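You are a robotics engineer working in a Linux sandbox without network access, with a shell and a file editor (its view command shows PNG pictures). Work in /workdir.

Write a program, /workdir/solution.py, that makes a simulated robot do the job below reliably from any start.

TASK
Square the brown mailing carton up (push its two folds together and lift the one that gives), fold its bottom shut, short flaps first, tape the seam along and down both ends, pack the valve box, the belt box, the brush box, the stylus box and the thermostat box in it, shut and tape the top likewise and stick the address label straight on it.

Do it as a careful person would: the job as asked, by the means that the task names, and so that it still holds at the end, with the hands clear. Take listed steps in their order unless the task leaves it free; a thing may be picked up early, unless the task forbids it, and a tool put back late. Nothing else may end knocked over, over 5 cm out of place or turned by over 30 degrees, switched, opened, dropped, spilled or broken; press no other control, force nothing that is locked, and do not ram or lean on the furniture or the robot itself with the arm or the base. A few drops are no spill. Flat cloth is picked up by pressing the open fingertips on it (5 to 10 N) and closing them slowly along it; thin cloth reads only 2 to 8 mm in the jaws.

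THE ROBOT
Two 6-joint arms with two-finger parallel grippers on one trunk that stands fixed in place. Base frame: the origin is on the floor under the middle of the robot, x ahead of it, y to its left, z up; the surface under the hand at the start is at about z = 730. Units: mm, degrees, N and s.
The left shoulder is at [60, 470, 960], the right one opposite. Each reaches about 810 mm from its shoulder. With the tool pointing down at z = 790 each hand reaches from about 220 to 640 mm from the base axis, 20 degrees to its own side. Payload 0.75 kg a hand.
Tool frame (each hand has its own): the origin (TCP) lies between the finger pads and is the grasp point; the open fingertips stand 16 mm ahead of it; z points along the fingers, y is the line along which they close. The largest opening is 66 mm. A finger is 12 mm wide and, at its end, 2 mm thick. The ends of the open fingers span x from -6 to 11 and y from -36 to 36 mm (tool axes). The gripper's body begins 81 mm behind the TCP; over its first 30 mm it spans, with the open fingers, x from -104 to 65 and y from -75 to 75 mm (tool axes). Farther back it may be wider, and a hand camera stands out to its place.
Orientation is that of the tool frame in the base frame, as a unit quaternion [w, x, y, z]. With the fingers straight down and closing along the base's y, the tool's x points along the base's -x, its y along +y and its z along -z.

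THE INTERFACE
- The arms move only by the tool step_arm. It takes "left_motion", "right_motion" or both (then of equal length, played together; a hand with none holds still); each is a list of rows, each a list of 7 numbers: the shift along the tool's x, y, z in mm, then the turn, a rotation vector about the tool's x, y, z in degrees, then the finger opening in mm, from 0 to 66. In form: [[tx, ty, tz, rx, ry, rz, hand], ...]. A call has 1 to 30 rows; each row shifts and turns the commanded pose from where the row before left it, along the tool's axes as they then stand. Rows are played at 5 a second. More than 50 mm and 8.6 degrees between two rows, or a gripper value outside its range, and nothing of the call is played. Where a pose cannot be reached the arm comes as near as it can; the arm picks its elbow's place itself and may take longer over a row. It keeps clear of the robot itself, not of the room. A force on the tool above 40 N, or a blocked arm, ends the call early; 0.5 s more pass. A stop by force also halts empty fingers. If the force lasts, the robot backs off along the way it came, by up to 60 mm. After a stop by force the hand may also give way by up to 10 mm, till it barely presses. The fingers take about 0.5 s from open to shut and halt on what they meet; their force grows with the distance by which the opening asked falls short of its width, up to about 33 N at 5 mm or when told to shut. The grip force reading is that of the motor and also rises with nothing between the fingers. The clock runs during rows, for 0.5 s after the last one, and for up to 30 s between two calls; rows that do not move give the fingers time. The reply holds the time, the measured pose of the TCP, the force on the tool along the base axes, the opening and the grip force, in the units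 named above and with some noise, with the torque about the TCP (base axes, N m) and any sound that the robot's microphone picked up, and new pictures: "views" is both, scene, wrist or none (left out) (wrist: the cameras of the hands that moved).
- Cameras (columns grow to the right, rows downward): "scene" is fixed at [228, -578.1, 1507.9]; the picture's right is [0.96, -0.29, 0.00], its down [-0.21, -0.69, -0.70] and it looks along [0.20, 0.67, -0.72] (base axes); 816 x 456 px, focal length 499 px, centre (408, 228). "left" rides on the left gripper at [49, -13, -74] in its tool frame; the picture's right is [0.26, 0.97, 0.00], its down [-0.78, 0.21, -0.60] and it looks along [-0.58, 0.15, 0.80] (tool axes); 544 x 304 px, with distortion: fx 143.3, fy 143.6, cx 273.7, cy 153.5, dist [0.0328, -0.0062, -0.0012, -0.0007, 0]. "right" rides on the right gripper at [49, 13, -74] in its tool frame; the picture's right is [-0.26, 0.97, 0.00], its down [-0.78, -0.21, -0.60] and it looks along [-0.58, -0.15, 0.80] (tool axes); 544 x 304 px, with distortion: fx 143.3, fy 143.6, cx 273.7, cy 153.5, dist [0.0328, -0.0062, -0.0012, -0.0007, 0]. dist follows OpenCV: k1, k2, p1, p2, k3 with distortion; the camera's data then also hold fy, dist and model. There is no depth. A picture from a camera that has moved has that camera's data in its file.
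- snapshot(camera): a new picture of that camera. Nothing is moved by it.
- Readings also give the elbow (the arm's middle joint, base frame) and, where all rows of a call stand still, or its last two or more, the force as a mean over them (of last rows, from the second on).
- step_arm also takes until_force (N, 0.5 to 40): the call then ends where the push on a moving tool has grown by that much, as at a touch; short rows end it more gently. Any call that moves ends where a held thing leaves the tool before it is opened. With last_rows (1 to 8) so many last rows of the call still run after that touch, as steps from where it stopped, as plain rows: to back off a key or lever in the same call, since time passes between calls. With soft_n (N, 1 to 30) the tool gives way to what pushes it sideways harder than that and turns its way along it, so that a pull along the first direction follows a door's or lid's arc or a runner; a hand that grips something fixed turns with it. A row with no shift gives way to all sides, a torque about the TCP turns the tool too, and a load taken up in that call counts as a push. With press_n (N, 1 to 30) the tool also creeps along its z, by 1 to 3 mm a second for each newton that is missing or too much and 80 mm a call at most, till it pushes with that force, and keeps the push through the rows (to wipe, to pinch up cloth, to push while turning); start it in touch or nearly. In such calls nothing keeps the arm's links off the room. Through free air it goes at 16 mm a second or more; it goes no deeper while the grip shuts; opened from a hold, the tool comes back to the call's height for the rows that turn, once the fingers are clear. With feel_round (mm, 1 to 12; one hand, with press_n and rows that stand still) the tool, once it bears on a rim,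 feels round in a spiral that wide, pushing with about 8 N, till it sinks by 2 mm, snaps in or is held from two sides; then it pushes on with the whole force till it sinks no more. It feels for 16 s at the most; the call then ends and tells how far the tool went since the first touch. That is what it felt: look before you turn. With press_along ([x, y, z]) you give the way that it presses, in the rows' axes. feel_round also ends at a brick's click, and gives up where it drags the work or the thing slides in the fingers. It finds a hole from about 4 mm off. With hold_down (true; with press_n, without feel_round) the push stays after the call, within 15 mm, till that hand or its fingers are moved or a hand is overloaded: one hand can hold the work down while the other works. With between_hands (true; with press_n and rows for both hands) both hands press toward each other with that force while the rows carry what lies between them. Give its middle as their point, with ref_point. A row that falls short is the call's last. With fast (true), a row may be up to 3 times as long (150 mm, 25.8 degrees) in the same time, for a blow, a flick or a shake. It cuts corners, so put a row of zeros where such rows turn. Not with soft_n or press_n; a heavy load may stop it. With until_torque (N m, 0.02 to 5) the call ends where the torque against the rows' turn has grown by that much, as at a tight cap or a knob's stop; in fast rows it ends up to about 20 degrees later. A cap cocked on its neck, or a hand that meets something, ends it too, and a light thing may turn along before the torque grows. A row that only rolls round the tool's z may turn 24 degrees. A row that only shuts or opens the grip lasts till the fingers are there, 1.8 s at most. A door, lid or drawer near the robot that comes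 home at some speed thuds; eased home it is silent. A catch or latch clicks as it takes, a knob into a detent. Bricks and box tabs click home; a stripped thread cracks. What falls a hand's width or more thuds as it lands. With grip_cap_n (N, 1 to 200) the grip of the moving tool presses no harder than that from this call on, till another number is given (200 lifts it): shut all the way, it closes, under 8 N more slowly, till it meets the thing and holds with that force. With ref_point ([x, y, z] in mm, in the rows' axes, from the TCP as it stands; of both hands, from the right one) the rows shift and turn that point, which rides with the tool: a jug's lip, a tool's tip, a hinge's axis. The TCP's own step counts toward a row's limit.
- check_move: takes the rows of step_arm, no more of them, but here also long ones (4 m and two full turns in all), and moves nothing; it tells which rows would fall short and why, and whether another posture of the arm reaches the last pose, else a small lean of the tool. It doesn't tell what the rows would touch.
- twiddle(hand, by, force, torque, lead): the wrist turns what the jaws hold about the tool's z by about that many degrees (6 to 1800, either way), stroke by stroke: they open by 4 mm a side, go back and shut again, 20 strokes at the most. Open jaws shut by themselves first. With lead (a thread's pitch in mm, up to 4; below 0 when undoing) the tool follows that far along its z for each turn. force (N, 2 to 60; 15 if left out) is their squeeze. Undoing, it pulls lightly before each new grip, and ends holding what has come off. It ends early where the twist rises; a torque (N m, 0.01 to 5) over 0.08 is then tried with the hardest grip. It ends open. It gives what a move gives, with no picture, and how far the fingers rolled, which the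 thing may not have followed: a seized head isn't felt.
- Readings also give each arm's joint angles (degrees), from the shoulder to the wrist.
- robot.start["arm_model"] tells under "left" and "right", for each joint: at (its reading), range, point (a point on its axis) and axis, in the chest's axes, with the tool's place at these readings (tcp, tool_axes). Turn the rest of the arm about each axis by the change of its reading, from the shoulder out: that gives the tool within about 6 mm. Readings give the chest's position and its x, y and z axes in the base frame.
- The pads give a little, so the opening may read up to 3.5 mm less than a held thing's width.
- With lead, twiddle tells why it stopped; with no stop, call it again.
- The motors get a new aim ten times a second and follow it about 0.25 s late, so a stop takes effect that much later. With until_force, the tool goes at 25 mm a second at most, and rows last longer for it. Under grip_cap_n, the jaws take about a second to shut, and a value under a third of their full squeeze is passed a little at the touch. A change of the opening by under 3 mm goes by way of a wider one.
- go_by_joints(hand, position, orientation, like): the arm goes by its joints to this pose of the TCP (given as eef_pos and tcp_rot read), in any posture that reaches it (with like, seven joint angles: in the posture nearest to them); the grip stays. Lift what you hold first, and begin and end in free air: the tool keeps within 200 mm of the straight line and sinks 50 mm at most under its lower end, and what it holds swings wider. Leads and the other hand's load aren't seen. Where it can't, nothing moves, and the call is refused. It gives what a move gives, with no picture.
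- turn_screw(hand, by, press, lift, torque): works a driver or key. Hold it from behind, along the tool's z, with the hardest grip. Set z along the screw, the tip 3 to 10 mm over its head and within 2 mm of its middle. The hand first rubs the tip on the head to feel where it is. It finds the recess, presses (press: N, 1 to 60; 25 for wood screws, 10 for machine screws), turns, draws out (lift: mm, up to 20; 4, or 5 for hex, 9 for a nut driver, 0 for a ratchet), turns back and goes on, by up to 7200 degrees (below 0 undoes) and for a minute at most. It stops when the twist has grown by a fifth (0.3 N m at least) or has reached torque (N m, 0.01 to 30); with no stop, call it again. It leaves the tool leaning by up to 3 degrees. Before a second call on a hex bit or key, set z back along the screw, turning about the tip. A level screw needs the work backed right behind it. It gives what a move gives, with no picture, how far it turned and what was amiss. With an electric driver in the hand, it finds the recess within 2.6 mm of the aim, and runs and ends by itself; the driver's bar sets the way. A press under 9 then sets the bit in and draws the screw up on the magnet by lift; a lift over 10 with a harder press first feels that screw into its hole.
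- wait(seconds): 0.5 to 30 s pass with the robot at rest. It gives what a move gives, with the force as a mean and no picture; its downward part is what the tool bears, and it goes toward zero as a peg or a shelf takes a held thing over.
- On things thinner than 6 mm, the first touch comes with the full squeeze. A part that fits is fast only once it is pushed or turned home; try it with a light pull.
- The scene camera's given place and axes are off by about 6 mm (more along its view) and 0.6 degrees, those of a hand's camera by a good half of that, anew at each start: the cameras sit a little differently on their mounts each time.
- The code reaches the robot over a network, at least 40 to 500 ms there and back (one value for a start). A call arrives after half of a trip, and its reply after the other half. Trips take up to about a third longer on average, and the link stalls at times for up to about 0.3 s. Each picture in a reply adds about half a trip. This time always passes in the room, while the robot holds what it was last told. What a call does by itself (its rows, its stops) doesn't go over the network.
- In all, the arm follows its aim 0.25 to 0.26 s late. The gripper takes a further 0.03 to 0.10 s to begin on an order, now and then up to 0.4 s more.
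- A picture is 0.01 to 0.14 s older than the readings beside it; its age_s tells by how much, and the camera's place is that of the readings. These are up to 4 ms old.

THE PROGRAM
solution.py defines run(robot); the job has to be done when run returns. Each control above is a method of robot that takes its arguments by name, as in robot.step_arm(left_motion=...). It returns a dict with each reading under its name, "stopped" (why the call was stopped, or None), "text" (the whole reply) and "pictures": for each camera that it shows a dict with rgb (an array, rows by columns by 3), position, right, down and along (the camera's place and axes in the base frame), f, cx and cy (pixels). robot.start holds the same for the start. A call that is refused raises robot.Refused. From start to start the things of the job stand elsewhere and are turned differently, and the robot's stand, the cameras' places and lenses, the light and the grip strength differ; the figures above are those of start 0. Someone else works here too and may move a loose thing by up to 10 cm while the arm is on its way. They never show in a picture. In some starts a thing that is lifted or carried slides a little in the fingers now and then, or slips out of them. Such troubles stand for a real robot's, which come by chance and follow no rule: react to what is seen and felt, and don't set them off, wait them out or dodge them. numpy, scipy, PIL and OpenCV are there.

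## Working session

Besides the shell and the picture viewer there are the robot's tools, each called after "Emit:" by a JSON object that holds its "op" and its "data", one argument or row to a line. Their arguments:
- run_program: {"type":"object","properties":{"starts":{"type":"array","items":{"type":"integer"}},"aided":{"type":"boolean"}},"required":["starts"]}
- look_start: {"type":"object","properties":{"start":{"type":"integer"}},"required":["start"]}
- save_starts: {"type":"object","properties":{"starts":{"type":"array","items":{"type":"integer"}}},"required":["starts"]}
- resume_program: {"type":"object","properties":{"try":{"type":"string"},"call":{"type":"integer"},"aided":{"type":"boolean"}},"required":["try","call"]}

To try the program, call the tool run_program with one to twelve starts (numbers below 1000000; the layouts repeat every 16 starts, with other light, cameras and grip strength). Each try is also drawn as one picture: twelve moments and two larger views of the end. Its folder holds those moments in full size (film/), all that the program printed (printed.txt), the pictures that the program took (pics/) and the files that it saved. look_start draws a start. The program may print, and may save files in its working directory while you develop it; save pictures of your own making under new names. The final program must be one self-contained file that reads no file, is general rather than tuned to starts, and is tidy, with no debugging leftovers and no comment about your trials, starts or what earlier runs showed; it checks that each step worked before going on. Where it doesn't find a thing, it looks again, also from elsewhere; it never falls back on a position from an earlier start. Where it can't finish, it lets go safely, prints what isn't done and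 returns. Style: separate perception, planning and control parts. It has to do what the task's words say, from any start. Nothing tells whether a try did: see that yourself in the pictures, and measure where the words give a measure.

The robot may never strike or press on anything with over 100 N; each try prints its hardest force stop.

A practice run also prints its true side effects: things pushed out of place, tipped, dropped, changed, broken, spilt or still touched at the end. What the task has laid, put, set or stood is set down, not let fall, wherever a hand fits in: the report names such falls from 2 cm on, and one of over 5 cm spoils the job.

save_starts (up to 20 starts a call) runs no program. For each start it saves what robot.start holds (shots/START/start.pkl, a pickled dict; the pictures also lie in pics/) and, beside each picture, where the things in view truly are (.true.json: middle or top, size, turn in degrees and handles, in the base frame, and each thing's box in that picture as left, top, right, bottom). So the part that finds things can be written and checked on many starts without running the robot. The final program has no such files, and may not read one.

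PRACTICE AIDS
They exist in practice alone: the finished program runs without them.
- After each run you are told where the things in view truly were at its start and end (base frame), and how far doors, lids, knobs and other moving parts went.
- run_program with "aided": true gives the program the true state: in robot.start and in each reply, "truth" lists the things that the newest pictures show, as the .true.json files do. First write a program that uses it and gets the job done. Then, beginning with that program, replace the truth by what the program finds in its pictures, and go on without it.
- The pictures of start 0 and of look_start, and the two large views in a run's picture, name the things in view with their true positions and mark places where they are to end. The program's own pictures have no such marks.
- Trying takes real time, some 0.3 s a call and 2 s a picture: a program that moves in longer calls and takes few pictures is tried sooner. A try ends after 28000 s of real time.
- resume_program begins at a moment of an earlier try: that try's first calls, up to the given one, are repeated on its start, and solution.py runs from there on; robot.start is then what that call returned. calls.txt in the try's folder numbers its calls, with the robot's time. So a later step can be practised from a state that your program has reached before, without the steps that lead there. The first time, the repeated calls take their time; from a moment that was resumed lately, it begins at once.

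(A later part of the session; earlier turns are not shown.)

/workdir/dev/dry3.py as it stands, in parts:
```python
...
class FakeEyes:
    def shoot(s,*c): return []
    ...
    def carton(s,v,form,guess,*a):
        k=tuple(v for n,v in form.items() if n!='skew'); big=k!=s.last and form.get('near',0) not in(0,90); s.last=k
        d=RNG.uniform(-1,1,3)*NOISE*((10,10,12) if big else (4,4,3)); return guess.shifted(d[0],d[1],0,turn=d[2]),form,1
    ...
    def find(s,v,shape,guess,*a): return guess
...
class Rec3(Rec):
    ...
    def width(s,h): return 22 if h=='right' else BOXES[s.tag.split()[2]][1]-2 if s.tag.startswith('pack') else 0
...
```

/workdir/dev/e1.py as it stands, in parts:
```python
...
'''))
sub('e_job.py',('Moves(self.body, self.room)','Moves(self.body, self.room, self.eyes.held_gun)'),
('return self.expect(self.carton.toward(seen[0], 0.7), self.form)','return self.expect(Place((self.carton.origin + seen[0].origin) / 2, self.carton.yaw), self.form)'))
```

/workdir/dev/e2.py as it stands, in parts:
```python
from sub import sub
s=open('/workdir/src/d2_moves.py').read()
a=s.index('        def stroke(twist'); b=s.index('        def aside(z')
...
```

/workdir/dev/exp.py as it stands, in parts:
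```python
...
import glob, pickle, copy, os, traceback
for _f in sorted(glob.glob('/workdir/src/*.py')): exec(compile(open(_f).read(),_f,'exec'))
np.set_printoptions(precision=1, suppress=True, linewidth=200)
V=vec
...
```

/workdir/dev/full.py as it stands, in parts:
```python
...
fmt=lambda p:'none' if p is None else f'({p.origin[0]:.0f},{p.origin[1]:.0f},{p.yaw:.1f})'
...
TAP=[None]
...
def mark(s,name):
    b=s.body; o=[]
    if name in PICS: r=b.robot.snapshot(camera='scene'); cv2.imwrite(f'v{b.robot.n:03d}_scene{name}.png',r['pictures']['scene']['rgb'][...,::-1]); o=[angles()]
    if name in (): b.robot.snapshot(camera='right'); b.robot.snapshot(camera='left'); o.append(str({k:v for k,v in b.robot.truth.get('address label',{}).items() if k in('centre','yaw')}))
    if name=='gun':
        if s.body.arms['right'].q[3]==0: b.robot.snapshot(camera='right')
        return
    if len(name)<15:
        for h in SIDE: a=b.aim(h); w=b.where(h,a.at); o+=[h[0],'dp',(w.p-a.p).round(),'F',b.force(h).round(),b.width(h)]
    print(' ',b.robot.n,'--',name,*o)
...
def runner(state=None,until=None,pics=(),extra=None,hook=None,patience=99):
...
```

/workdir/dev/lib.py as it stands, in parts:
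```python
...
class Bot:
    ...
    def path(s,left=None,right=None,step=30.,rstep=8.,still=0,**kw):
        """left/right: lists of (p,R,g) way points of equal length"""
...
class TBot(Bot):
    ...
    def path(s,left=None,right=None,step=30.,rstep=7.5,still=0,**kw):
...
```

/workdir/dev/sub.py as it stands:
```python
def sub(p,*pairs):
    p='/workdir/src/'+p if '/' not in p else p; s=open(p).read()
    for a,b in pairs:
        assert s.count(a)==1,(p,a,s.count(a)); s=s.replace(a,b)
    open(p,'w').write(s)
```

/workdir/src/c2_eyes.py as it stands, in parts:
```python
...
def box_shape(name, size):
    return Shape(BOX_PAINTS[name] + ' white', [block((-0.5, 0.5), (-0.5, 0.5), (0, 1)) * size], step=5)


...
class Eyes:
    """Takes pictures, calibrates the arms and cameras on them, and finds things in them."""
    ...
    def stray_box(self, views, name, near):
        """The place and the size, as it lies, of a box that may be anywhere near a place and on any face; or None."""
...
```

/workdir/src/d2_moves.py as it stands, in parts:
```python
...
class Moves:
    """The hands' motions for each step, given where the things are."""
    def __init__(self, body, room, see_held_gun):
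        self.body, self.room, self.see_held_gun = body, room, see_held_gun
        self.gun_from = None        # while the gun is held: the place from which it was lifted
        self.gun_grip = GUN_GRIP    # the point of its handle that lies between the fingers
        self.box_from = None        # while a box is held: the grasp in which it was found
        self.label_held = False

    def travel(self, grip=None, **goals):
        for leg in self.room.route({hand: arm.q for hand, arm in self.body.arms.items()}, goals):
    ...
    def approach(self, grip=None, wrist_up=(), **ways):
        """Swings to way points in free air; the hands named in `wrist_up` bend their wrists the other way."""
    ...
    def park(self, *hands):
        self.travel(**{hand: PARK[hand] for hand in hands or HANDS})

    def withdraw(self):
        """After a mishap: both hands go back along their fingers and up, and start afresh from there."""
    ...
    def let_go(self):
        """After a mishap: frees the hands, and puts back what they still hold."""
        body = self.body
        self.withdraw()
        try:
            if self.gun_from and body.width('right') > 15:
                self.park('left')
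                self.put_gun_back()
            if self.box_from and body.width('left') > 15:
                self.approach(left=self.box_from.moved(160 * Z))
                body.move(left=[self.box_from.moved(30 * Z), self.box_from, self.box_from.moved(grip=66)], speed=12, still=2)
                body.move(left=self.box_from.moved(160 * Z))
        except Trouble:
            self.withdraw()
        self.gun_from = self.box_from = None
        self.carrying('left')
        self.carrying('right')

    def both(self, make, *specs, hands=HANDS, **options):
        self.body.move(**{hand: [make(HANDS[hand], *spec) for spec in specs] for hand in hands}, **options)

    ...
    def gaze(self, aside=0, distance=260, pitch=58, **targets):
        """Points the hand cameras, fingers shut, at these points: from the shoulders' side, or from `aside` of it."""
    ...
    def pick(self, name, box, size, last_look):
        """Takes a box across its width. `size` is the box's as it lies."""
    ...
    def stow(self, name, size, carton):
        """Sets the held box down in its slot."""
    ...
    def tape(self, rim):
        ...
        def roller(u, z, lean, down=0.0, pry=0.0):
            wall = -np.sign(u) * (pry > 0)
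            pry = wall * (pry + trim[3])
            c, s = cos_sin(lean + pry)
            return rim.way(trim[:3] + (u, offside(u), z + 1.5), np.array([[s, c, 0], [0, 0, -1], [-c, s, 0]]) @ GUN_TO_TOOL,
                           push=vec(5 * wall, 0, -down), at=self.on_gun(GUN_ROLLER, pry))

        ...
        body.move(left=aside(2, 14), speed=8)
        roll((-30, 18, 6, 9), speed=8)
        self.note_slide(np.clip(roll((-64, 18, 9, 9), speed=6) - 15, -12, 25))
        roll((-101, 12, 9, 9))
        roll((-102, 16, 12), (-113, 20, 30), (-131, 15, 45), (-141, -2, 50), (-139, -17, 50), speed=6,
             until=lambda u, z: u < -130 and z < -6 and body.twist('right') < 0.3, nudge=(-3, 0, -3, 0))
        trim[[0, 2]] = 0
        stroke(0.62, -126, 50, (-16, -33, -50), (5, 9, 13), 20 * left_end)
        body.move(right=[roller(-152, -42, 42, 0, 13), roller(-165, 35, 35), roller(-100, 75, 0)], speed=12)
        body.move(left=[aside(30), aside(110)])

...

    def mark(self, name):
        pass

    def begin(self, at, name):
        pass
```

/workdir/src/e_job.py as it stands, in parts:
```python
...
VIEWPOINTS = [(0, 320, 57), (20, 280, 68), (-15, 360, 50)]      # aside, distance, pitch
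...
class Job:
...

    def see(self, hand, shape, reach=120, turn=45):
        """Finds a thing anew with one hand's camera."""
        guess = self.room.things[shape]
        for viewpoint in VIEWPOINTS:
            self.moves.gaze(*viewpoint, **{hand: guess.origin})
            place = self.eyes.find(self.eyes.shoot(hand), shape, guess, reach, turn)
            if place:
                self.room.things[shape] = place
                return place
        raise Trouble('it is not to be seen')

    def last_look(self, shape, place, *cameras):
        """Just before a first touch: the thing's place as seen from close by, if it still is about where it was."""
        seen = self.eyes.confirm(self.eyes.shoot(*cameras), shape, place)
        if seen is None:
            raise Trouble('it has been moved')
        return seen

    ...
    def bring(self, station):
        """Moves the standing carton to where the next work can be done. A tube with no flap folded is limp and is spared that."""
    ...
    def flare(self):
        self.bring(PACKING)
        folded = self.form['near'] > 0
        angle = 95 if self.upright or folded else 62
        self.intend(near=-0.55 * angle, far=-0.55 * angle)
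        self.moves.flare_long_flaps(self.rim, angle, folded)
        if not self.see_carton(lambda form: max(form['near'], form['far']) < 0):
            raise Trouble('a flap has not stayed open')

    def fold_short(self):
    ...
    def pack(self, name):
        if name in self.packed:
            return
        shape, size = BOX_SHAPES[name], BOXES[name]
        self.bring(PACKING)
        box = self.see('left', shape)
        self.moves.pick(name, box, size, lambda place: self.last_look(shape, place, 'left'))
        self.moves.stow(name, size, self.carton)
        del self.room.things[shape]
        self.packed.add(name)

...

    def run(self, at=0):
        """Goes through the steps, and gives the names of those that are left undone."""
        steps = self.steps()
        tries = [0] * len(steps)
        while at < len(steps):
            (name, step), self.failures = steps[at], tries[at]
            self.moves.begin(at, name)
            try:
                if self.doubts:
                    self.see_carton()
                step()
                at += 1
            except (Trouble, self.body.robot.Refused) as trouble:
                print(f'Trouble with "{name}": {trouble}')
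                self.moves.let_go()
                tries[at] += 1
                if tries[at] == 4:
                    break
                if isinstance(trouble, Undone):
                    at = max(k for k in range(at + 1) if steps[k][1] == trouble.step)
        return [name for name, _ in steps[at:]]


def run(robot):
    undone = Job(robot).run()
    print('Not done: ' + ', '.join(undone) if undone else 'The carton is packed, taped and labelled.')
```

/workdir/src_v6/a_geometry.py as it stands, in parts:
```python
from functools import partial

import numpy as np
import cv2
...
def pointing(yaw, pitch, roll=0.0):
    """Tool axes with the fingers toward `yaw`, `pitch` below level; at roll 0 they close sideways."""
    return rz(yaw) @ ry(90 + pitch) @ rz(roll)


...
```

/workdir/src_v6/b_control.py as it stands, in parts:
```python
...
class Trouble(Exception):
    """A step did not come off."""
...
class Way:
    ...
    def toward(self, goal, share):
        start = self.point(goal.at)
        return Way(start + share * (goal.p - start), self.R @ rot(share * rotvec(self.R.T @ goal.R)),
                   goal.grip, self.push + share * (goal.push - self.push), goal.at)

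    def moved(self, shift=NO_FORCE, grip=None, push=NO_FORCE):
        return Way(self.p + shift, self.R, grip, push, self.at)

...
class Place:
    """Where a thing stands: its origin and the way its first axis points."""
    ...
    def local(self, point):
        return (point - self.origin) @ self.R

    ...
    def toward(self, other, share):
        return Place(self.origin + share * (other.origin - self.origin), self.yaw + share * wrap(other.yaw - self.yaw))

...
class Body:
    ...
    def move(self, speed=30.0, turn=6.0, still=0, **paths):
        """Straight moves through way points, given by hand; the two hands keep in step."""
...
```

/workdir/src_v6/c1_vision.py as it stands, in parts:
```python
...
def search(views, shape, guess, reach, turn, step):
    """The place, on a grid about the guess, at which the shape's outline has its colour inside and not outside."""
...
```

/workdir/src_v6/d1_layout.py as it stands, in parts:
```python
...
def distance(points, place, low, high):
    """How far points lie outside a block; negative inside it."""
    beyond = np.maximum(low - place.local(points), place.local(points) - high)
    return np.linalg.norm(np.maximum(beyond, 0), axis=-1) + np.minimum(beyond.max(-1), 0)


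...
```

```bash
cd /workdir/dev; cat > e6.py <<'E'
from sub import sub
sub('e_job.py',
('''    def see(self, hand, shape, reach=120, turn=45):
        """Finds a thing anew with one hand's camera."""
        guess = self.room.things[shape]
        for viewpoint in VIEWPOINTS:
            self.moves.gaze(*viewpoint, **{hand: guess.origin})
            place = self.eyes.find(self.eyes.shoot(hand), shape, guess, reach, turn)
            if place:
                self.room.things[shape] = place
                return place
        raise Trouble('it is not to be seen')
''','''    def see(self, hand, shape):
        """Finds a thing anew with one hand's camera, searching ever more widely."""
        guess = self.room.things[shape]
        for k, viewpoint in enumerate(VIEWPOINTS):
            self.moves.gaze(*viewpoint, **{hand: guess.origin})
            place = self.eyes.find(self.eyes.shoot(hand), shape, guess, 120 + 40 * k, 45 + 20 * k)
            if place:
                self.room.things[shape] = place
                return place
        raise Trouble('it is not to be seen')

    def seek(self, name):
        """Finds a box that may have fallen anywhere on its way to the carton. Gives its shape and size as it lies."""
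        things = self.room.things
        for viewpoint, share in product(VIEWPOINTS, (0, 0.5, 1)):
            near = things[BOX_SHAPES[name]].toward(self.carton, share)
            self.moves.gaze(*viewpoint, left=near.origin)
            found = self.eyes.stray_box(self.eyes.shoot('left'), name, near)
            if found:
                (place, size), shape = found, box_shape(name, found[1])
                on_board = distance(place.origin, things[BOARD], BOARD.low - Z * 20, BOARD.high + Z * 20) < 0
                things[shape] = things[BOX_SHAPES[name]] = Place((*place.origin[:2], TABLE_Z + BOARD.high[2] * on_board), place.yaw)
                return shape, size
        raise Trouble('it is not to be seen')
'''),
('''        shape, size = BOX_SHAPES[name], BOXES[name]
        self.bring(PACKING)
        box = self.see('left', shape)
        self.moves.pick(name, box, size, lambda place: self.last_look(shape, place, 'left'))
        self.moves.stow(name, size, self.carton)
        del self.room.things[shape]
''','''        self.bring(PACKING)
        shape, size = self.seek(name) if self.moves.box_lost or self.failures > 1 else (BOX_SHAPES[name], BOXES[name])
        if (np.abs(self.carton.local(self.room.things[shape].origin))[:2] > (105, 75)).any():
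            self.moves.pick(name, self.see('left', shape), size, lambda place: self.last_look(shape, place, 'left'))
            self.moves.stow(name, size, self.carton)
        self.moves.box_lost = False
        del self.room.things[BOX_SHAPES[name]]
'''),
('''                if tries[at] == 4:
                    break
''','''                if tries[at] == 4:
                    self.moves.give_up()
                    break
'''))
sub('a_geometry.py',('from functools import partial\n','from functools import partial\nfrom itertools import product\n'))
sub('d2_moves.py',
('''        self.label_held = False

    def travel''','''        self.box_lost = self.label_held = False

    def travel'''),
('''        self.withdraw()
        try:
''','''        self.withdraw()
        self.box_lost |= self.box_from is not None and body.width('left') <= 15
        try:
'''),
('''    def both(self, make''','''    def give_up(self):
        """Leaves a label that is still in the fingers on its feeder, and clears the hands."""
        try:
            if self.label_held:
                feeder = self.room.things[LABEL].way((-43, 0, 8), pointing(0, 20, 90))
                self.approach(right=feeder.moved(120 * Z))
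                self.body.move(right=[feeder, feeder.moved(grip=20)], speed=10, still=2)
                self.body.move(right=[feeder.moved(-40 * feeder.R[:, 2]), feeder.moved(120 * Z - 40 * feeder.R[:, 2])], speed=10)
            self.park()
        except Trouble:
            self.withdraw()

    def both(self, make'''),
('''        body.move(right=[roller(-152, -42, 42, 0, 13)''','''        course[0] = course[1]
        body.move(right=[roller(-152, -42, 42, 0, 13)'''))
E
PYTHONPATH=/workdir/dev python3 e6.py; cat > build.py <<'E'
"""Builds the self-contained program from src/ into the given file."""
import glob,re,sys,ast
HEAD='''"""Squares a carton up, shuts and tapes its bottom, packs five boxes, shuts and tapes its top and sticks the label on.

Geometry and control come first, then perception, then planning; the job at the end ties them together."""

'''
s=HEAD+'\n\n'.join(open(f).read() for f in sorted(glob.glob('/workdir/src/*.py')))
s=s.replace('''
    def mark(self, name):
        pass

    def begin(self, at, name):
        pass
''','')
s=re.sub(r'^ *self\.(moves\.)?(mark|begin)\(.*\n','',s,flags=re.M)
s=s.replace('def run(self, at=0):','def run(self):').replace('        tries = [0] * len(steps)\n','        at, tries = 0, [0] * len(steps)\n')
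assert not re.search(r'\bmark\b|\bbegin\(',s); ast.parse(s); open(sys.argv[1],'w').write(s); print(s.count('\n'),'lines, longest',max(map(len,s.split('\n'))))
E
python3 build.py /workdir/dev/built.py; python3 -c "import built"; NOISE=1 python3 dry3.py 0 4 6; python3 -m pyflakes built.py 2>&1 | head -3
```

```text
1914 lines, longest 142
time 889.2999999999988
spread_long_bo flare_long_flaps~ hands 0=24 4=24 6=24
spread_long_to flare_long_flaps~ hands 0=24 4=24 6=24
square_carton_ square_up r:handle 4=7
tape_top stroke hands 4=12
python3.13: No module named pyflakes
```

```bash
cd /workdir; cat > dev/x_drop.py <<'E'
"""Tests the search for a fallen box: lets one go over the board in some starts."""
from full import *
import re
_stow=Moves.stow; _pack=Job.pack; done=[]
def stow(s,name,size,carton):
    k=int(abs(TAP[0].start['left_eef_pos'][0])*10)%8
    if not done and k<3 and name==('belt','brush','stylus')[k]:
        done.append(1); b=s.body; a=b.aim('left'); print('TEST DROP',name)
        b.move(left=a.moved((carton.origin-a.p)*V(.25,.25,0))); b.move(left=b.aim('left').moved(grip=66),still=2); b.move(left=b.aim('left').moved(grip=0),still=2)
        raise Trouble('test drop')
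    _stow(s,name,size,carton)
def pack(s,name):
    if s.failures<3: _pack(s,name)
Moves.stow=stow; Job.pack=pack
_stray=Eyes.stray_box
def stray(s,views,name,near):
    r=_stray(s,views,name,near); print('   stray',r and (fmt(r[0]),r[1]),TAP[0].truth[name+' box']['centre']); return r
Eyes.stray_box=stray
run=runner(pics=(),patience=4)
E
sed -i 's/if len(name)<15:/if len(name)<15 and not name.startswith("gun"):/' dev/full.py
cat > solution.py <<'E'
import sys; sys.path.insert(0,'/workdir/dev')
from x_drop import run
E
python3 -c "import solution"; cp -r src src_v7
```

```text
(no output)
```

Emit:
{"op": "run_program", "data": {
  "starts": [36,37,38,39,42,43,48,49],
  "aided": true
}}

```text
start 36: the program ran to its end; ended at 1178 s after 590 calls; force stops 0; side effects: none; picture: runs/075_start36/film.png
truly, at the start (base frame, mm): brown mailing carton middle [361.0, 42.0, 732.0], turned -97.0 degrees; valve box middle [292.0, 395.0, 758.0], turned 121.0 degrees; brown mailing carton inside top [317.0, 47.0, 813.0], turned -97.0 degrees; belt box middle [387.0, 463.0, 751.0], turned 121.0 degrees; brush box middle [359.0, 292.0, 753.0], turned 121.0 degrees; stylus box middle [442.0, 380.0, 750.0], turned 121.0 degrees; thermostat box middle [473.0, 300.0, 755.0], turned 121.0 degrees; address label middle [559.0, -280.0, 805.0], turned -90.0 degrees; brown mailing carton front bottom flap middle [271.0, 53.0, 732.0], turned to 0.0 degrees (shut 90.0, open 0.0); brown mailing carton left bottom flap middle [278.0, 83.0, 738.0], turned to 0.0 degrees (shut 90.0, open 0.0); brown mailing carton left wall middle [365.0, 71.0, 738.0], turned to 2.0 degrees (shut 90.0, open 0.0); brown mailing carton back bottom flap middle [250.0, -105.0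, 741.0], turned to 0.0 degrees (shut 90.0, open 0.0); brown mailing carton back wall middle [341.0, -117.0, 741.0], turned to 178.0 degrees (shut 90.0, open 0.0); brown mailing carton left top flap middle [452.0, 60.0, 738.0], turned to 0.0 degrees (shut 90.0, open 0.0); brown mailing carton front top flap middle [452.0, 30.0, 732.0], turned to 0.0 degrees (shut 90.0, open 0.0); brown mailing carton back top flap middle [431.0, -129.0, 741.0], turned to 0.0 degrees (shut 90.0, open 0.0)
truly, at the end (base frame, mm): address label middle [311.0, 12.0, 836.0], turned 3.0 degrees; brown mailing carton left top flap middle [350.0, 89.0, 829.0], turned to 89.9 degrees (shut 90.0, open 0.0)
truly, parts that move: brown mailing carton front bottom flap turns from 90 (shut) to 0 (open) degrees: 0 at the start, -50.6 to 90.6 on the way, 90 at the end; brown mailing carton left bottom flap turns from 90 (shut) to 0 (open) degrees: 0 at the start, 0 to 157.3 on the way, 89.8 at the end; brown mailing carton left wall turns from 90 (shut) to 0 (open) degrees: 2 at the start, 2 to 110.4 on the way, 87.6 at the end; brown mailing carton back bottom flap turns from 90 (shut) to 0 (open) degrees: 0 at the start, -55.7 to 90.4 on the way, 90 at the end; brown mailing carton back wall turns from 90 (shut) to 0 (open) degrees: 178 at the start, 45 to 178 on the way, 92.4 at the end; brown mailing carton left top flap turns from 90 (shut) to 0 (open) degrees: 0 at the start, 0 to 130.8 on the way, 89.9 at the end; brown mailing carton front top flap turns from 90 (shut) to 0 (open) degrees: 0 at the start, -89.9 to 90.3 on the way, 90.2 at the end; brown mailing carton back top flap turns from 90 (shut) to 0 (open) degrees: 0 at the start, -94 to 90.3 on the way, 90.2 at the end
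trouble 211 the tape does not cover the seam and its ends
trouble 379 it has been moved
UNDONE 0

start 37: the program ran to its end; ended at 1250 s after 528 calls; force stops 0; side effects: none; picture: runs/075_start37/film.png
truly, at the start (base frame, mm): brown mailing carton middle [367.0, -19.0, 732.0], turned -81.0 degrees; valve box middle [282.0, 302.0, 758.0], turned 172.0 degrees; brown mailing carton inside top [323.0, -25.0, 813.0], turned -81.0 degrees; belt box middle [288.0, 419.0, 751.0], turned 172.0 degrees; brush box middle [404.0, 289.0, 753.0], turned 172.0 degrees; stylus box middle [388.0, 410.0, 750.0], turned 172.0 degrees; thermostat box middle [469.0, 383.0, 755.0], turned 172.0 degrees; address label middle [559.0, -330.0, 805.0], turned -90.0 degrees; brown mailing carton left wall middle [363.0, 11.0, 738.0], turned to 2.0 degrees (shut 90.0, open 0.0); brown mailing carton left bottom flap middle [276.0, -2.0, 738.0], turned to 0.0 degrees (shut 90.0, open 0.0); brown mailing carton front bottom flap middle [277.0, -32.0, 732.0], turned to 0.0 degrees (shut 90.0, open 0.0); brown mailing carton left top flap middle [449.0, 24.0, 738.0], turned to 0.0 degrees (shut 90.0, open 0.0); brown mailing carton front top flap middle [457.0, -5.0, 732.0], turned to 0.0 degrees (shut 90.0, open 0.0); brown mailing carton back wall middle [391.0, -177.0, 741.0], turned to 178.0 degrees (shut 90.0, open 0.0); order board middle [368.0, 357.0, 734.0], turned 82.0 degrees; brown mailing carton back bottom flap middle [301.0, -190.0, 741.0], turned to 0.0 degrees (shut 90.0, open 0.0)
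truly, at the end (base frame, mm): address label middle [311.0, 50.0, 835.0], turned 10.0 degrees; brown mailing carton left top flap middle [343.0, 127.0, 829.0], turned to 90.0 degrees (shut 90.0, open 0.0); red tape gun middle [415.0, -501.0, 759.0], turned 4.0 degrees; order board middle [368.0, 357.0, 734.0], turned 82.0 degrees; brown mailing carton left wall middle [334.0, 167.0, 782.0], turned to 87.7 degrees (shut 90.0, open 0.0)
truly, parts that move: brown mailing carton left wall turns from 90 (shut) to 0 (open) degrees: 2 at the start, 2 to 112.1 on the way, 87.7 at the end; brown mailing carton left bottom flap turns from 90 (shut) to 0 (open) degrees: 0 at the start, 0 to 158 on the way, 89.7 at the end; brown mailing carton front bottom flap turns from 90 (shut) to 0 (open) degrees: 0 at the start, -54.9 to 90.7 on the way, 90.3 at the end; brown mailing carton left top flap turns from 90 (shut) to 0 (open) degrees: 0 at the start, 0 to 130.8 on the way, 90 at the end; brown mailing carton front top flap turns from 90 (shut) to 0 (open) degrees: 0 at the start, -89.9 to 90.3 on the way, 90.2 at the end; brown mailing carton back wall turns from 90 (shut) to 0 (open) degrees: 178 at the start, 45 to 178 on the way, 92.3 at the end; brown mailing carton back bottom flap turns from 90 (shut) to 0 (open) degrees: 0 at the start, -58.4 to 90.4 on the way, 90 at the end; brown mailing carton right bottom flap turns from 90 (shut) to 0 (open) degrees: -0 at the start, -0 to 154.6 on the way, 89.8 at the end
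trouble 280 it has been moved
UNDONE 0

start 38: the program ran to its end; ended at 1081 s after 510 calls; force stops 0; side effects: none; picture: runs/075_start38/film.png
truly, at the start (base frame, mm): brown mailing carton middle [406.0, 33.0, 732.0], turned -68.0 degrees; valve box middle [353.0, 308.0, 758.0], turned 168.0 degrees; brown mailing carton inside top [364.0, 16.0, 813.0], turned -68.0 degrees; belt box middle [367.0, 423.0, 751.0], turned 168.0 degrees; brush box middle [474.0, 286.0, 753.0], turned 168.0 degrees; stylus box middle [466.0, 407.0, 750.0], turned 168.0 degrees; thermostat box middle [545.0, 375.0, 755.0], turned 168.0 degrees; address label middle [609.0, -280.0, 805.0], turned -90.0 degrees; order board middle [443.0, 356.0, 734.0], turned 78.0 degrees; brown mailing carton back bottom flap middle [382.0, -149.0, 741.0], turned to 0.0 degrees (shut 90.0, open 0.0); brown mailing carton front bottom flap middle [321.0, -1.0, 732.0], turned to 0.0 degrees (shut 90.0, open 0.0); brown mailing carton left bottom flap middle [313.0, 28.0, 738.0], turned to 0.0 degrees (shut 90.0, open 0.0); brown mailing carton back wall middle [466.0, -115.0, 741.0], turned to 178.0 degrees (shut 90.0, open 0.0); brown mailing carton left wall middle [394.0, 61.0, 738.0], turned to 2.0 degrees (shut 90.0, open 0.0); brown mailing carton back top flap middle [551.0, -80.0, 741.0], turned to 0.0 degrees (shut 90.0, open 0.0); brown mailing carton front top flap middle [490.0, 68.0, 732.0], turned to 0.0 degrees (shut 90.0, open 0.0)
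truly, at the end (base frame, mm): address label middle [315.0, 49.0, 835.0], turned 10.0 degrees; brown mailing carton left top flap middle [343.0, 131.0, 829.0], turned to 90.0 degrees (shut 90.0, open 0.0)
truly, parts that move: brown mailing carton back bottom flap turns from 90 (shut) to 0 (open) degrees: 0 at the start, -59 to 90.4 on the way, 90 at the end; brown mailing carton front bottom flap turns from 90 (shut) to 0 (open) degrees: 0 at the start, -47.3 to 90.7 on the way, 90 at the end; brown mailing carton left bottom flap turns from 90 (shut) to 0 (open) degrees: 0 at the start, 0 to 157.2 on the way, 89.7 at the end; brown mailing carton back wall turns from 90 (shut) to 0 (open) degrees: 178 at the start, 45 to 178 on the way, 92.4 at the end; brown mailing carton left wall turns from 90 (shut) to 0 (open) degrees: 2 at the start, 2 to 135 on the way, 87.6 at the end; brown mailing carton back top flap turns from 90 (shut) to 0 (open) degrees: 0 at the start, -92.8 to 90.3 on the way, 90.3 at the end; brown mailing carton front top flap turns from 90 (shut) to 0 (open) degrees: 0 at the start, -90.8 to 90.3 on the way, 90.2 at the end; brown mailing carton left top flap turns from 90 (shut) to 0 (open) degrees: 0 at the start, 0 to 130.8 on the way, 90 at the end
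UNDONE 0

start 39: the program ran to its end; ended at 1555 s after 752 calls; force stops 0; side effects: none; picture: runs/075_start39/film.png
truly, at the start (base frame, mm): brown mailing carton middle [490.0, 105.0, 732.0], turned -90.0 degrees; valve box middle [430.0, 458.0, 758.0], turned 98.0 degrees; brown mailing carton inside top [445.0, 105.0, 813.0], turned -90.0 degrees; belt box middle [543.0, 484.0, 751.0], turned 98.0 degrees; brush box middle [451.0, 337.0, 753.0], turned 98.0 degrees; stylus box middle [562.0, 386.0, 750.0], turned 98.0 degrees; thermostat box middle [559.0, 301.0, 755.0], turned 98.0 degrees; address label middle [659.0, -230.0, 805.0], turned -90.0 degrees; brown mailing carton back bottom flap middle [399.0, -55.0, 741.0], turned to 0.0 degrees (shut 90.0, open 0.0); brown mailing carton front bottom flap middle [399.0, 105.0, 732.0], turned to 0.0 degrees (shut 90.0, open 0.0); brown mailing carton right bottom flap middle [403.0, -85.0, 735.0], turned to -0.0 degrees (shut 90.0, open 0.0); brown mailing carton left bottom flap middle [403.0, 135.0, 738.0], turned to 0.0 degrees (shut 90.0, open 0.0); order board middle [506.0, 390.0, 734.0], turned 8.0 degrees; brown mailing carton back wall middle [490.0, -55.0, 741.0], turned to 178.0 degrees (shut 90.0, open 0.0); brown mailing carton right wall middle [490.0, -85.0, 735.0], turned to 2.0 degrees (shut 90.0, open 0.0); brown mailing carton left wall middle [490.0, 135.0, 738.0], turned to 2.0 degrees (shut 90.0, open 0.0)
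truly, at the end (base frame, mm): brown mailing carton middle [457.0, 64.0, 782.0], turned -82.0 degrees; address label middle [330.0, 44.0, 835.0], turned 9.0 degrees; brown mailing carton left top flap middle [368.0, 119.0, 829.0], turned to 90.0 degrees (shut 90.0, open 0.0)
truly, parts that move: brown mailing carton back bottom flap turns from 90 (shut) to 0 (open) degrees: 0 at the start, -58.7 to 90.8 on the way, 90 at the end; brown mailing carton front bottom flap turns from 90 (shut) to 0 (open) degrees: 0 at the start, -54.1 to 91 on the way, 90 at the end; brown mailing carton right bottom flap turns from 90 (shut) to 0 (open) degrees: -0 at the start, -0 to 154.6 on the way, 89.7 at the end; brown mailing carton left bottom flap turns from 90 (shut) to 0 (open) degrees: 0 at the start, 0 to 157.5 on the way, 89.7 at the end; brown mailing carton back wall turns from 90 (shut) to 0 (open) degrees: 178 at the start, 45 to 178 on the way, 92.3 at the end; brown mailing carton right wall turns from 90 (shut) to 0 (open) degrees: 2 at the start, 2 to 135 on the way, 87.7 at the end; brown mailing carton left wall turns from 90 (shut) to 0 (open) degrees: 2 at the start, 2 to 111.7 on the way, 87.7 at the end; brown mailing carton left top flap turns from 90 (shut) to 0 (open) degrees: 0 at the start, 0 to 130.8 on the way, 90 at the end
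trouble 223 the tape does not cover the seam and its ends
trouble 303 the tape does not cover the seam and its ends
trouble 382 the tape does not cover the seam and its ends
UNDONE 0

start 42: the program ran to its end; ended at 936 s after 484 calls; force stops 0; side effects: none; picture: runs/075_start42/film.png
truly, at the start (base frame, mm): brown mailing carton middle [490.0, 105.0, 732.0], turned -90.0 degrees; valve box middle [413.0, 364.0, 758.0], turned 170.0 degrees; brown mailing carton inside top [445.0, 105.0, 813.0], turned -90.0 degrees; belt box middle [423.0, 480.0, 751.0], turned 170.0 degrees; brush box middle [534.0, 346.0, 753.0], turned 170.0 degrees; stylus box middle [523.0, 467.0, 750.0], turned 170.0 degrees; thermostat box middle [603.0, 437.0, 755.0], turned 170.0 degrees; address label middle [659.0, -230.0, 805.0], turned -90.0 degrees; brown mailing carton back bottom flap middle [399.0, -55.0, 741.0], turned to 0.0 degrees (shut 90.0, open 0.0); brown mailing carton right bottom flap middle [403.0, -85.0, 735.0], turned to -0.0 degrees (shut 90.0, open 0.0); order board middle [501.0, 415.0, 734.0], turned 80.0 degrees; brown mailing carton front bottom flap middle [399.0, 105.0, 732.0], turned to 0.0 degrees (shut 90.0, open 0.0); brown mailing carton left bottom flap middle [403.0, 135.0, 738.0], turned to 0.0 degrees (shut 90.0, open 0.0); brown mailing carton back wall middle [490.0, -55.0, 741.0], turned to 178.0 degrees (shut 90.0, open 0.0); brown mailing carton right wall middle [490.0, -85.0, 735.0], turned to 2.0 degrees (shut 90.0, open 0.0); brown mailing carton left wall middle [490.0, 135.0, 738.0], turned to 2.0 degrees (shut 90.0, open 0.0)
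truly, at the end (base frame, mm): brown mailing carton middle [456.0, 77.0, 782.0], turned -81.0 degrees; address label middle [335.0, 50.0, 835.0], turned 10.0 degrees; brown mailing carton left top flap middle [366.0, 131.0, 829.0], turned to 90.0 degrees (shut 90.0, open 0.0); brown mailing carton left wall middle [358.0, 171.0, 782.0], turned to 87.7 degrees (shut 90.0, open 0.0)
truly, parts that move: brown mailing carton back bottom flap turns from 90 (shut) to 0 (open) degrees: 0 at the start, -56.7 to 90.8 on the way, 90 at the end; brown mailing carton right bottom flap turns from 90 (shut) to 0 (open) degrees: -0 at the start, -0 to 153.7 on the way, 89.7 at the end; brown mailing carton front bottom flap turns from 90 (shut) to 0 (open) degrees: 0 at the start, -50.7 to 91 on the way, 90 at the end; brown mailing carton left bottom flap turns from 90 (shut) to 0 (open) degrees: 0 at the start, 0 to 157.8 on the way, 89.7 at the end; brown mailing carton back wall turns from 90 (shut) to 0 (open) degrees: 178 at the start, 45 to 178 on the way, 92.3 at the end; brown mailing carton right wall turns from 90 (shut) to 0 (open) degrees: 2 at the start, 2 to 135 on the way, 87.7 at the end; brown mailing carton left wall turns from 90 (shut) to 0 (open) degrees: 2 at the start, 2 to 110.3 on the way, 87.7 at the end; brown mailing carton left top flap turns from 90 (shut) to 0 (open) degrees: 0 at the start, 0 to 130.8 on the way, 90 at the end
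UNDONE 0

start 43: the program ran to its end; ended at 1075 s after 527 calls; force stops 0; side effects: none; picture: runs/075_start43/film.png
truly, at the start (base frame, mm): brown mailing carton middle [437.0, 1.0, 732.0], turned -123.0 degrees; valve box middle [432.0, 454.0, 758.0], turned 16.0 degrees; brown mailing carton inside top [400.0, 25.0, 813.0], turned -123.0 degrees; belt box middle [475.0, 346.0, 751.0], turned 16.0 degrees; brush box middle [315.0, 416.0, 753.0], turned 16.0 degrees; stylus box middle [380.0, 313.0, 750.0], turned 16.0 degrees; thermostat box middle [295.0, 303.0, 755.0], turned 16.0 degrees; address label middle [550.0, -327.0, 805.0], turned -91.0 degrees; order board middle [376.0, 369.0, 734.0], turned -74.0 degrees; brown mailing carton back bottom flap middle [273.0, -82.0, 741.0], turned to 0.0 degrees (shut 90.0, open 0.0); brown mailing carton right bottom flap middle [260.0, -110.0, 735.0], turned to -0.0 degrees (shut 90.0, open 0.0); brown mailing carton front bottom flap middle [361.0, 51.0, 732.0], turned to 0.0 degrees (shut 90.0, open 0.0); brown mailing carton back wall middle [349.0, -133.0, 741.0], turned to 178.0 degrees (shut 90.0, open 0.0); brown mailing carton left bottom flap middle [381.0, 74.0, 738.0], turned to 0.0 degrees (shut 90.0, open 0.0); brown mailing carton right wall middle [333.0, -158.0, 735.0], turned to 2.0 degrees (shut 90.0, open 0.0); brown mailing carton left wall middle [454.0, 26.0, 738.0], turned to 2.0 degrees (shut 90.0, open 0.0)
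truly, at the end (base frame, mm): brown mailing carton middle [442.0, 69.0, 782.0], turned -79.0 degrees; address label middle [324.0, 45.0, 835.0], turned 10.0 degrees; brown mailing carton left top flap middle [350.0, 121.0, 829.0], turned to 89.9 degrees (shut 90.0, open 0.0); red tape gun middle [443.0, -479.0, 759.0], turned -12.0 degrees
truly, parts that move: brown mailing carton back bottom flap turns from 90 (shut) to 0 (open) degrees: 0 at the start, -56 to 90.5 on the way, 90 at the end; brown mailing carton right bottom flap turns from 90 (shut) to 0 (open) degrees: -0 at the start, -0 to 154.4 on the way, 89.7 at the end; brown mailing carton front bottom flap turns from 90 (shut) to 0 (open) degrees: 0 at the start, -47.7 to 90.9 on the way, 90 at the end; brown mailing carton back wall turns from 90 (shut) to 0 (open) degrees: 178 at the start, 45 to 178 on the way, 92.3 at the end; brown mailing carton left bottom flap turns from 90 (shut) to 0 (open) degrees: 0 at the start, 0 to 157.3 on the way, 89.7 at the end; brown mailing carton right wall turns from 90 (shut) to 0 (open) degrees: 2 at the start, 2 to 135 on the way, 87.7 at the end; brown mailing carton left wall turns from 90 (shut) to 0 (open) degrees: 2 at the start, 2 to 111.9 on the way, 87.7 at the end; brown mailing carton back top flap turns from 90 (shut) to 0 (open) degrees: 0 at the start, -87 to 90.3 on the way, 90.2 at the end
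trouble 293 test drop
UNDONE 0

start 48: the program ran to its end; ended at 1110 s after 594 calls; force stops 0; side effects: none; picture: runs/075_start48/film.png
truly, at the start (base frame, mm): brown mailing carton middle [394.0, 5.0, 732.0], turned -94.0 degrees; valve box middle [498.0, 416.0, 758.0], turned -32.0 degrees; brown mailing carton inside top [350.0, 8.0, 813.0], turned -94.0 degrees; belt box middle [445.0, 312.0, 751.0], turned -32.0 degrees; brush box middle [391.0, 477.0, 753.0], turned -32.0 degrees; stylus box middle [358.0, 361.0, 750.0], turned -32.0 degrees; thermostat box middle [294.0, 418.0, 755.0], turned -32.0 degrees; address label middle [545.0, -254.0, 805.0], turned -104.0 degrees; order board middle [397.0, 401.0, 734.0], turned -122.0 degrees; brown mailing carton front bottom flap middle [303.0, 11.0, 732.0], turned to 0.0 degrees (shut 90.0, open 0.0); brown mailing carton left bottom flap middle [309.0, 41.0, 738.0], turned to 0.0 degrees (shut 90.0, open 0.0); brown mailing carton back bottom flap middle [292.0, -149.0, 741.0], turned to 0.0 degrees (shut 90.0, open 0.0); brown mailing carton left wall middle [396.0, 35.0, 738.0], turned to 2.0 degrees (shut 90.0, open 0.0); brown mailing carton back wall middle [383.0, -155.0, 741.0], turned to 178.0 degrees (shut 90.0, open 0.0); brown mailing carton left top flap middle [483.0, 29.0, 738.0], turned to 0.0 degrees (shut 90.0, open 0.0); brown mailing carton front top flap middle [485.0, -1.0, 732.0], turned to 0.0 degrees (shut 90.0, open 0.0)
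truly, at the end (base frame, mm): brown mailing carton middle [431.0, 66.0, 782.0], turned -84.0 degrees; address label middle [311.0, 44.0, 835.0], turned 6.0 degrees; brown mailing carton left top flap middle [344.0, 126.0, 829.0], turned to 90.0 degrees (shut 90.0, open 0.0); brown mailing carton left wall middle [339.0, 166.0, 782.0], turned to 87.7 degrees (shut 90.0, open 0.0); order board middle [397.0, 401.0, 734.0], turned -122.0 degrees
truly, parts that move: brown mailing carton front bottom flap turns from 90 (shut) to 0 (open) degrees: 0 at the start, -57.2 to 90.7 on the way, 90 at the end; brown mailing carton left bottom flap turns from 90 (shut) to 0 (open) degrees: 0 at the start, 0 to 157 on the way, 89.8 at the end; brown mailing carton back bottom flap turns from 90 (shut) to 0 (open) degrees: 0 at the start, -62.6 to 90.5 on the way, 90 at the end; brown mailing carton left wall turns from 90 (shut) to 0 (open) degrees: 2 at the start, 2 to 111.5 on the way, 87.7 at the end; brown mailing carton back wall turns from 90 (shut) to 0 (open) degrees: 178 at the start, 45 to 178 on the way, 92.3 at the end; brown mailing carton left top flap turns from 90 (shut) to 0 (open) degrees: 0 at the start, 0 to 130.8 on the way, 90 at the end; brown mailing carton front top flap turns from 90 (shut) to 0 (open) degrees: 0 at the start, -90.7 to 90.3 on the way, 90.2 at the end; brown mailing carton back top flap turns from 90 (shut) to 0 (open) degrees: 0 at the start, -96.2 to 90.3 on the way, 90.3 at the end
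trouble 262 it has been moved
trouble 432 the tape gun has missed the carton
UNDONE 0

start 49: the program ran to its end; ended at 1192 s after 657 calls; force stops 0; side effects: none; picture: runs/075_start49/film.png
truly, at the start (base frame, mm): valve box middle [419.0, 458.0, 758.0], turned 91.0 degrees; brown mailing carton inside top [432.0, 97.0, 813.0], turned -97.0 degrees; belt box middle [534.0, 471.0, 751.0], turned 91.0 degrees; brush box middle [426.0, 335.0, 753.0], turned 91.0 degrees; stylus box middle [542.0, 371.0, 750.0], turned 91.0 degrees; thermostat box middle [529.0, 287.0, 755.0], turned 91.0 degrees; address label middle [659.0, -230.0, 805.0], turned -90.0 degrees; brown mailing carton back bottom flap middle [367.0, -56.0, 741.0], turned to 0.0 degrees (shut 90.0, open 0.0); brown mailing carton right bottom flap middle [367.0, -87.0, 735.0], turned to -0.0 degrees (shut 90.0, open 0.0); brown mailing carton front bottom flap middle [386.0, 103.0, 732.0], turned to 0.0 degrees (shut 90.0, open 0.0); brown mailing carton left bottom flap middle [393.0, 132.0, 738.0], turned to 0.0 degrees (shut 90.0, open 0.0); brown mailing carton back wall middle [457.0, -67.0, 741.0], turned to 178.0 degrees (shut 90.0, open 0.0); brown mailing carton right wall middle [454.0, -97.0, 735.0], turned to 2.0 degrees (shut 90.0, open 0.0); brown mailing carton left wall middle [480.0, 122.0, 738.0], turned to 2.0 degrees (shut 90.0, open 0.0); brown mailing carton back top flap middle [548.0, -78.0, 741.0], turned to 0.0 degrees (shut 90.0, open 0.0); order board middle [487.0, 382.0, 734.0], turned 1.0 degrees
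truly, at the end (base frame, mm): address label middle [336.0, 38.0, 835.0], turned 9.0 degrees; brown mailing carton left top flap middle [370.0, 114.0, 829.0], turned to 89.9 degrees (shut 90.0, open 0.0)
truly, parts that move: brown mailing carton back bottom flap turns from 90 (shut) to 0 (open) degrees: 0 at the start, -59.5 to 90.4 on the way, 90 at the end; brown mailing carton right bottom flap turns from 90 (shut) to 0 (open) degrees: -0 at the start, -0 to 154.2 on the way, 89.7 at the end; brown mailing carton front bottom flap turns from 90 (shut) to 0 (open) degrees: 0 at the start, -56.8 to 90.9 on the way, 90 at the end; brown mailing carton left bottom flap turns from 90 (shut) to 0 (open) degrees: 0 at the start, 0 to 157.7 on the way, 89.7 at the end; brown mailing carton back wall turns from 90 (shut) to 0 (open) degrees: 178 at the start, 45 to 178 on the way, 92.3 at the end; brown mailing carton right wall turns from 90 (shut) to 0 (open) degrees: 2 at the start, 2 to 135 on the way, 87.7 at the end; brown mailing carton left wall turns from 90 (shut) to 0 (open) degrees: 2 at the start, 2 to 135 on the way, 87.7 at the end; brown mailing carton back top flap turns from 90 (shut) to 0 (open) degrees: 0 at the start, -96.5 to 90.3 on the way, 90.2 at the end
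trouble 170 the tape gun has slipped in the fingers
trouble 357 it has been moved
trouble 525 the tape does not cover the seam and its ends
UNDONE 0
```

```bash
cd /workdir/dev; python3 gv.py 075 | sed 's/ taped/ t/' | tr -d '\n' | sed 's/075 /\n/g; s/\/[-0-9]*//g' | cut -c1-420; echo; grep -h -E "gun in hand" ../runs/075_start*/dev.txt | sed 's/ -- gun in hand//; s/-17.5 *20. *//' | tr -s ' ' | tr '\n' ' '; grep -A8 "TEST DROP" ../runs/075_start43/dev.txt | cut -c1-130
```

```text
36 184 t 0.00    130,-12,-55 129,-12,-56 127,-10,-56 130,-11,-35R 128,-10,-15R 134,-0,12 112,-1,14 109,3,15R 94,3,14 35,2,14RR 1,6,15R -34,11,15R -127,15,-21R -125,8,-41SR -124,9,-43 -123,10,-48 -124,9,-62
36 266 t 1.00    128,-12,-56 128,-11,-55 126,-9,-55 128,-9,-36R 128,-9,-14R 127,8,11 104,7,15R 73,1,14R 36,-2,15R -19,-5,14RR -53,-6,14R -92,-5,15R -137,3,-12R -126,1,-30 -125,1,-29 -125,5,-35R -123,2,-49R
36 515 t 1.00    127,3,-52R 129,0,-52 129,4,-34SR 127,5,-11R 130,6,15 104,3,16 70,2,14RR 36,-2,14R -18,-2,14RR -54,-3,14R -90,-5,15R -138,-1,-14R -125,-13,-30R -125,-10,-31 -126,-10,-39R -125,-7,-51SR
37 186 t 1.00    129,-3,-48R 129,2,-29R 130,-1,-6R 131,0,20 105,-1,21 75,-3,14R 43,-1,13R -16,-5,14RR -51,-4,14R -89,1,15R -133,4,-11 -125,-2,-24R -126,-5,-30 -125,-4,-49R
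37 449 t 1.00    128,4,-46R 128,7,-28R 128,6,-8R 131,8,21 104,4,22 71,1,14RR 37,1,14R -23,-1,14RR -54,1,14R -94,2,14RR -136,10,-12 -125,-1,-24R -127,-7,-30 -126,-7,-45R
38 194 t 1.00    128,9,-54R 128,10,-35R 127,10,-11R 125,15,17 98,14,18 68,12,14RR 31,7,14R -27,4,14RR -61,1,14R -98,4,14R -142,7,-14 -125,-13,-18R -125,-13,-24 -126,-10,-42R
38 432 t 1.00    126,9,-47R 128,3,-29R 128,4,-9R 132,11,19 104,10,20 71,5,14RR 35,-1,14R -22,-2,14RR -55,-2,14R -93,-0,14R -135,5,-12 -125,-1,-25R -127,-9,-32 -127,-10,-45R
39 196 t 0.57    128,-3,-51R 128,-3,-51 127,-4,-50 126,-4,-32R 130,-5,-10R 134,2,15 109,0,16 108,2,14R 45,-7,14R -14,-1,14RR -51,2,14R -87,2,14R -130,14,-7 -125,0,-27SR -124,1,-34 -124,0,-53R
39 276 t 0.57    127,7,-53 129,7,-32R 129,8,-12R 130,13,16 105,10,18 109,11,15R 79,5,14R 20,4,14R -18,5,14R -50,10,14R -132,11,-18R -125,0,-33 -125,-0,-40SR -125,2,-58
39 355 t 0.57    129,0,-56 130,-1,-36R 129,4,-14R 128,17,13 105,17,15 73,15,14 40,12,14 -22,-2,13SR -56,-3,14R -95,1,14RR -138,3,-14 -124,8,-29 -124,9,-36SR -123,11,-54R
39 439 t 1.00    130,-2,-43R 130,-3,-46 129,-1,-28R 129,0,-6R 133,11,21 107,14,19 75,8,14RR 39,2,14R -19,3,14RR -54,3,14R -93,3,14RR -136,17,1 -136,15,-4 -139,13,-9 -124,5,-17 -125,5,-17R -125,5,-25 -123,8,-41R
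39 675 t 1.00    127,10,-48R 127,11,-48 128,11,-27R 128,9,-7R 134,9,20 107,8,23 72,4,14R 38,1,14R -18,1,14R -53,2,14R -91,3,14R -135,8,-8R -128,-8,-29R -125,-8,-41R -127,-4,-52SR
42 183 t 1.00    128,2,-53R 130,2,-34R 128,1,-11R 132,6,16 105,3,18 76,2,14RR 39,0,14R -17,1,14R -51,2,14R -90,2,14R -133,9,-8 -124,2,-22R -124,1,-29 -123,3,-46R
42 411 t 1.00    128,6,-53RSR 128,9,-34SR 129,11,-13R 129,19,17 107,17,17 73,16,14RR 40,10,14R -19,5,14R -52,3,14R -88,5,14R -133,10,-10 -126,-1,-19R -125,-6,-24 -125,-9,-40R
43 191 t 1.00    129,4,-51R 128,3,-29R 129,4,-8R 132,8,19 107,9,22 78,0,14RR 44,-0,14R -16,5,14RR -51,1,15R -90,7,15R -134,15,-6 -124,0,-20R -126,-4,-27 -126,-2,-44R
43 450 t 1.00    128,4,-50RSR 129,6,-29SR 129,9,-8R 132,13,14 106,15,17 73,5,14RR 40,3,14R -20,-4,14RR -53,-3,14R -90,1,14R -135,8,-7R -126,-6,-26R -125,-4,-32 -126,-0,-47R
48 188 t 1.00    129,4,-52R 127,4,-30R 128,1,-10R 133,3,18 105,4,20 76,1,14RR 42,0,14R -18,0,14R -51,-0,14R -88,4,15R -134,10,-7 -125,1,-21R -124,-2,-27 -125,0,-43R
48 432 Trouble with "    128,12,-44R 128,12,-26R 127,15,-5R 136,23,22 108,19,20 129,22,-12
48 519 t 1.00    127,15,-49R 129,13,-32SRSR 127,16,-11R 131,22,19 132,21,25 102,19,27 68,15,14RR 34,15,15R -23,11,14RR -58,8,14R -95,8,14R -137,11,-14 -125,-1,-18R -126,-13,-29 -126,-10,-44R
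49 243 t 0.79    128,8,-55 128,4,-56 129,2,-57 129,6,-35R 127,4,-14R 129,19,13 100,19,16 69,16,14 36,10,14SR -25,1,13RR -58,1,14R -97,-0,14R -143,8,-10 -124,10,-27 -124,9,-29 -124,9,-33R -123,11,-50
49 498 t 0.70    129,8,-45R 128,7,-46 127,8,-45 128,9,-28R 128,6,-8R 130,19,18 103,22,19 70,19,14 38,15,15 -24,-3,14SRR -56,-4,14R -99,-4,15R -138,8,-4 -137,10,-7 -128,3,-23 -127,6,-28R -127,9,-47R
49 581 t 0.87    128,9,-53R 129,13,-51 127,14,-32SR 128,16,-13R 130,23,15 104,21,17 75,19,14 37,8,14SR -23,-1,15RR -55,-1,14R -92,-2,14R -138,5,-12 -127,-4,-32 -125,-2,-33SR -126,0,-39R -125,-0,-51SR

 162 [ 1. 0. -5.] [-42. ]  190 [ 22. 0. -15.] [-46.2 ]  244 [ 1. 0. -2.] [-42. ]  272 [ 25. 0. -15.] [-56.7 ]  493 [ 2. 0. -7.] [-42. ]  521 [ 23. 0. -17.] [-54.9 ]  166 [ 3. 0. -4.] [-42. ]  192 [18. 0. -8.] [-51.9 ]  430 [ 2. 0. -3.] [-42. ]  455 [16. 0. -8.] [-50.8 ]  175 [3. 0. 1.] [-42. ]  200 [13. 0. -1.] [-53. ]  412 [ 2. 0. -1.] [-42. ]  438 [13. 0. 0.] [-53.1 ]  173 [ 3. 0. -4.] [-42. ]  202 [21. 0. -8.] [-53.6 ]  256 [ 1. 0. -3.] [-42. ]  282 [ 15. 0. -10.] [-44.1 ]  335 [ 1. 0. -2.] [-42. ]  361 [ 21. 0. -11.] [-52.6 ]  414 [ 1. 0. -2.] [-42. ]  445 [24. 0. -9.] [-54.1 ]  654 [ 2. 0. -5.] [-42. ]  681 [18. 0. -8.] [-51.6 ]  164 [ 2. 0. -2.] [-42. ]  189 [ 19. 0. -10.] [-51.3 ]  391 [2. 0. 3.] [-42. ]  417 [6. 0. 5.] [-48.9 ]  171 [ 4. 0. -5.] [-42. ]  197 [ 18. 0. -10.] [-50.9 ]  430 [ 0. 0. -5.] [-42. ]  456 [ 22. 0. -12.] [-53.3 ]  168 [ 1. 0. -6.] [-42. ]  194 [14. 0. -9.] [-49.2 ]  421 [ 7. 0. -5.] [-42. ]  449 [ 21. 0. -12.] [-49. ]  499 [4. 0. 1.] [-42. ]  525 [14. 0. 7.] [-50.3 ]  170 [ 2. 0. -26.] [-42. ]  182 [ 2. 0. -26.] [-44. ]  221 [ 0. 0. -3.] [-42. ]  249 [21. 0. -8.] [-53.2 ]  474 [ 2. 0. -1.] [-42. ]  504 [20. 0. -6.] [-55.5 ]  560 [ 5. 0. -3.] [-42. ]  587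 None [-55.8 ] TEST DROP brush
Trouble with "pack the brush box": test drop
   at ['pack:13', 'pack:235', 'stow:10'] call 293
   lB=90 bT=-48 fT=-49 lT=0 rT=0 bW=92 lW=88
STEP 11 pack the brush box call 300 t=618
   stray ('(348,372,8.8)', (66, 28, 42)) [349.0, 370.0, 760.0]
  317 -- brush l dp [ 0.  1. -1.] F [0. 1. 2.] 26.4 r dp [-0. -0.  0.] F [ 0. -0. -0.] 0.2
STEP 12 pack the stylus box call 320 t=648
  323 see stylus (380,315,18.1) 0.86 36 guess (384,313,16.3) true (380,313,16.0)
```

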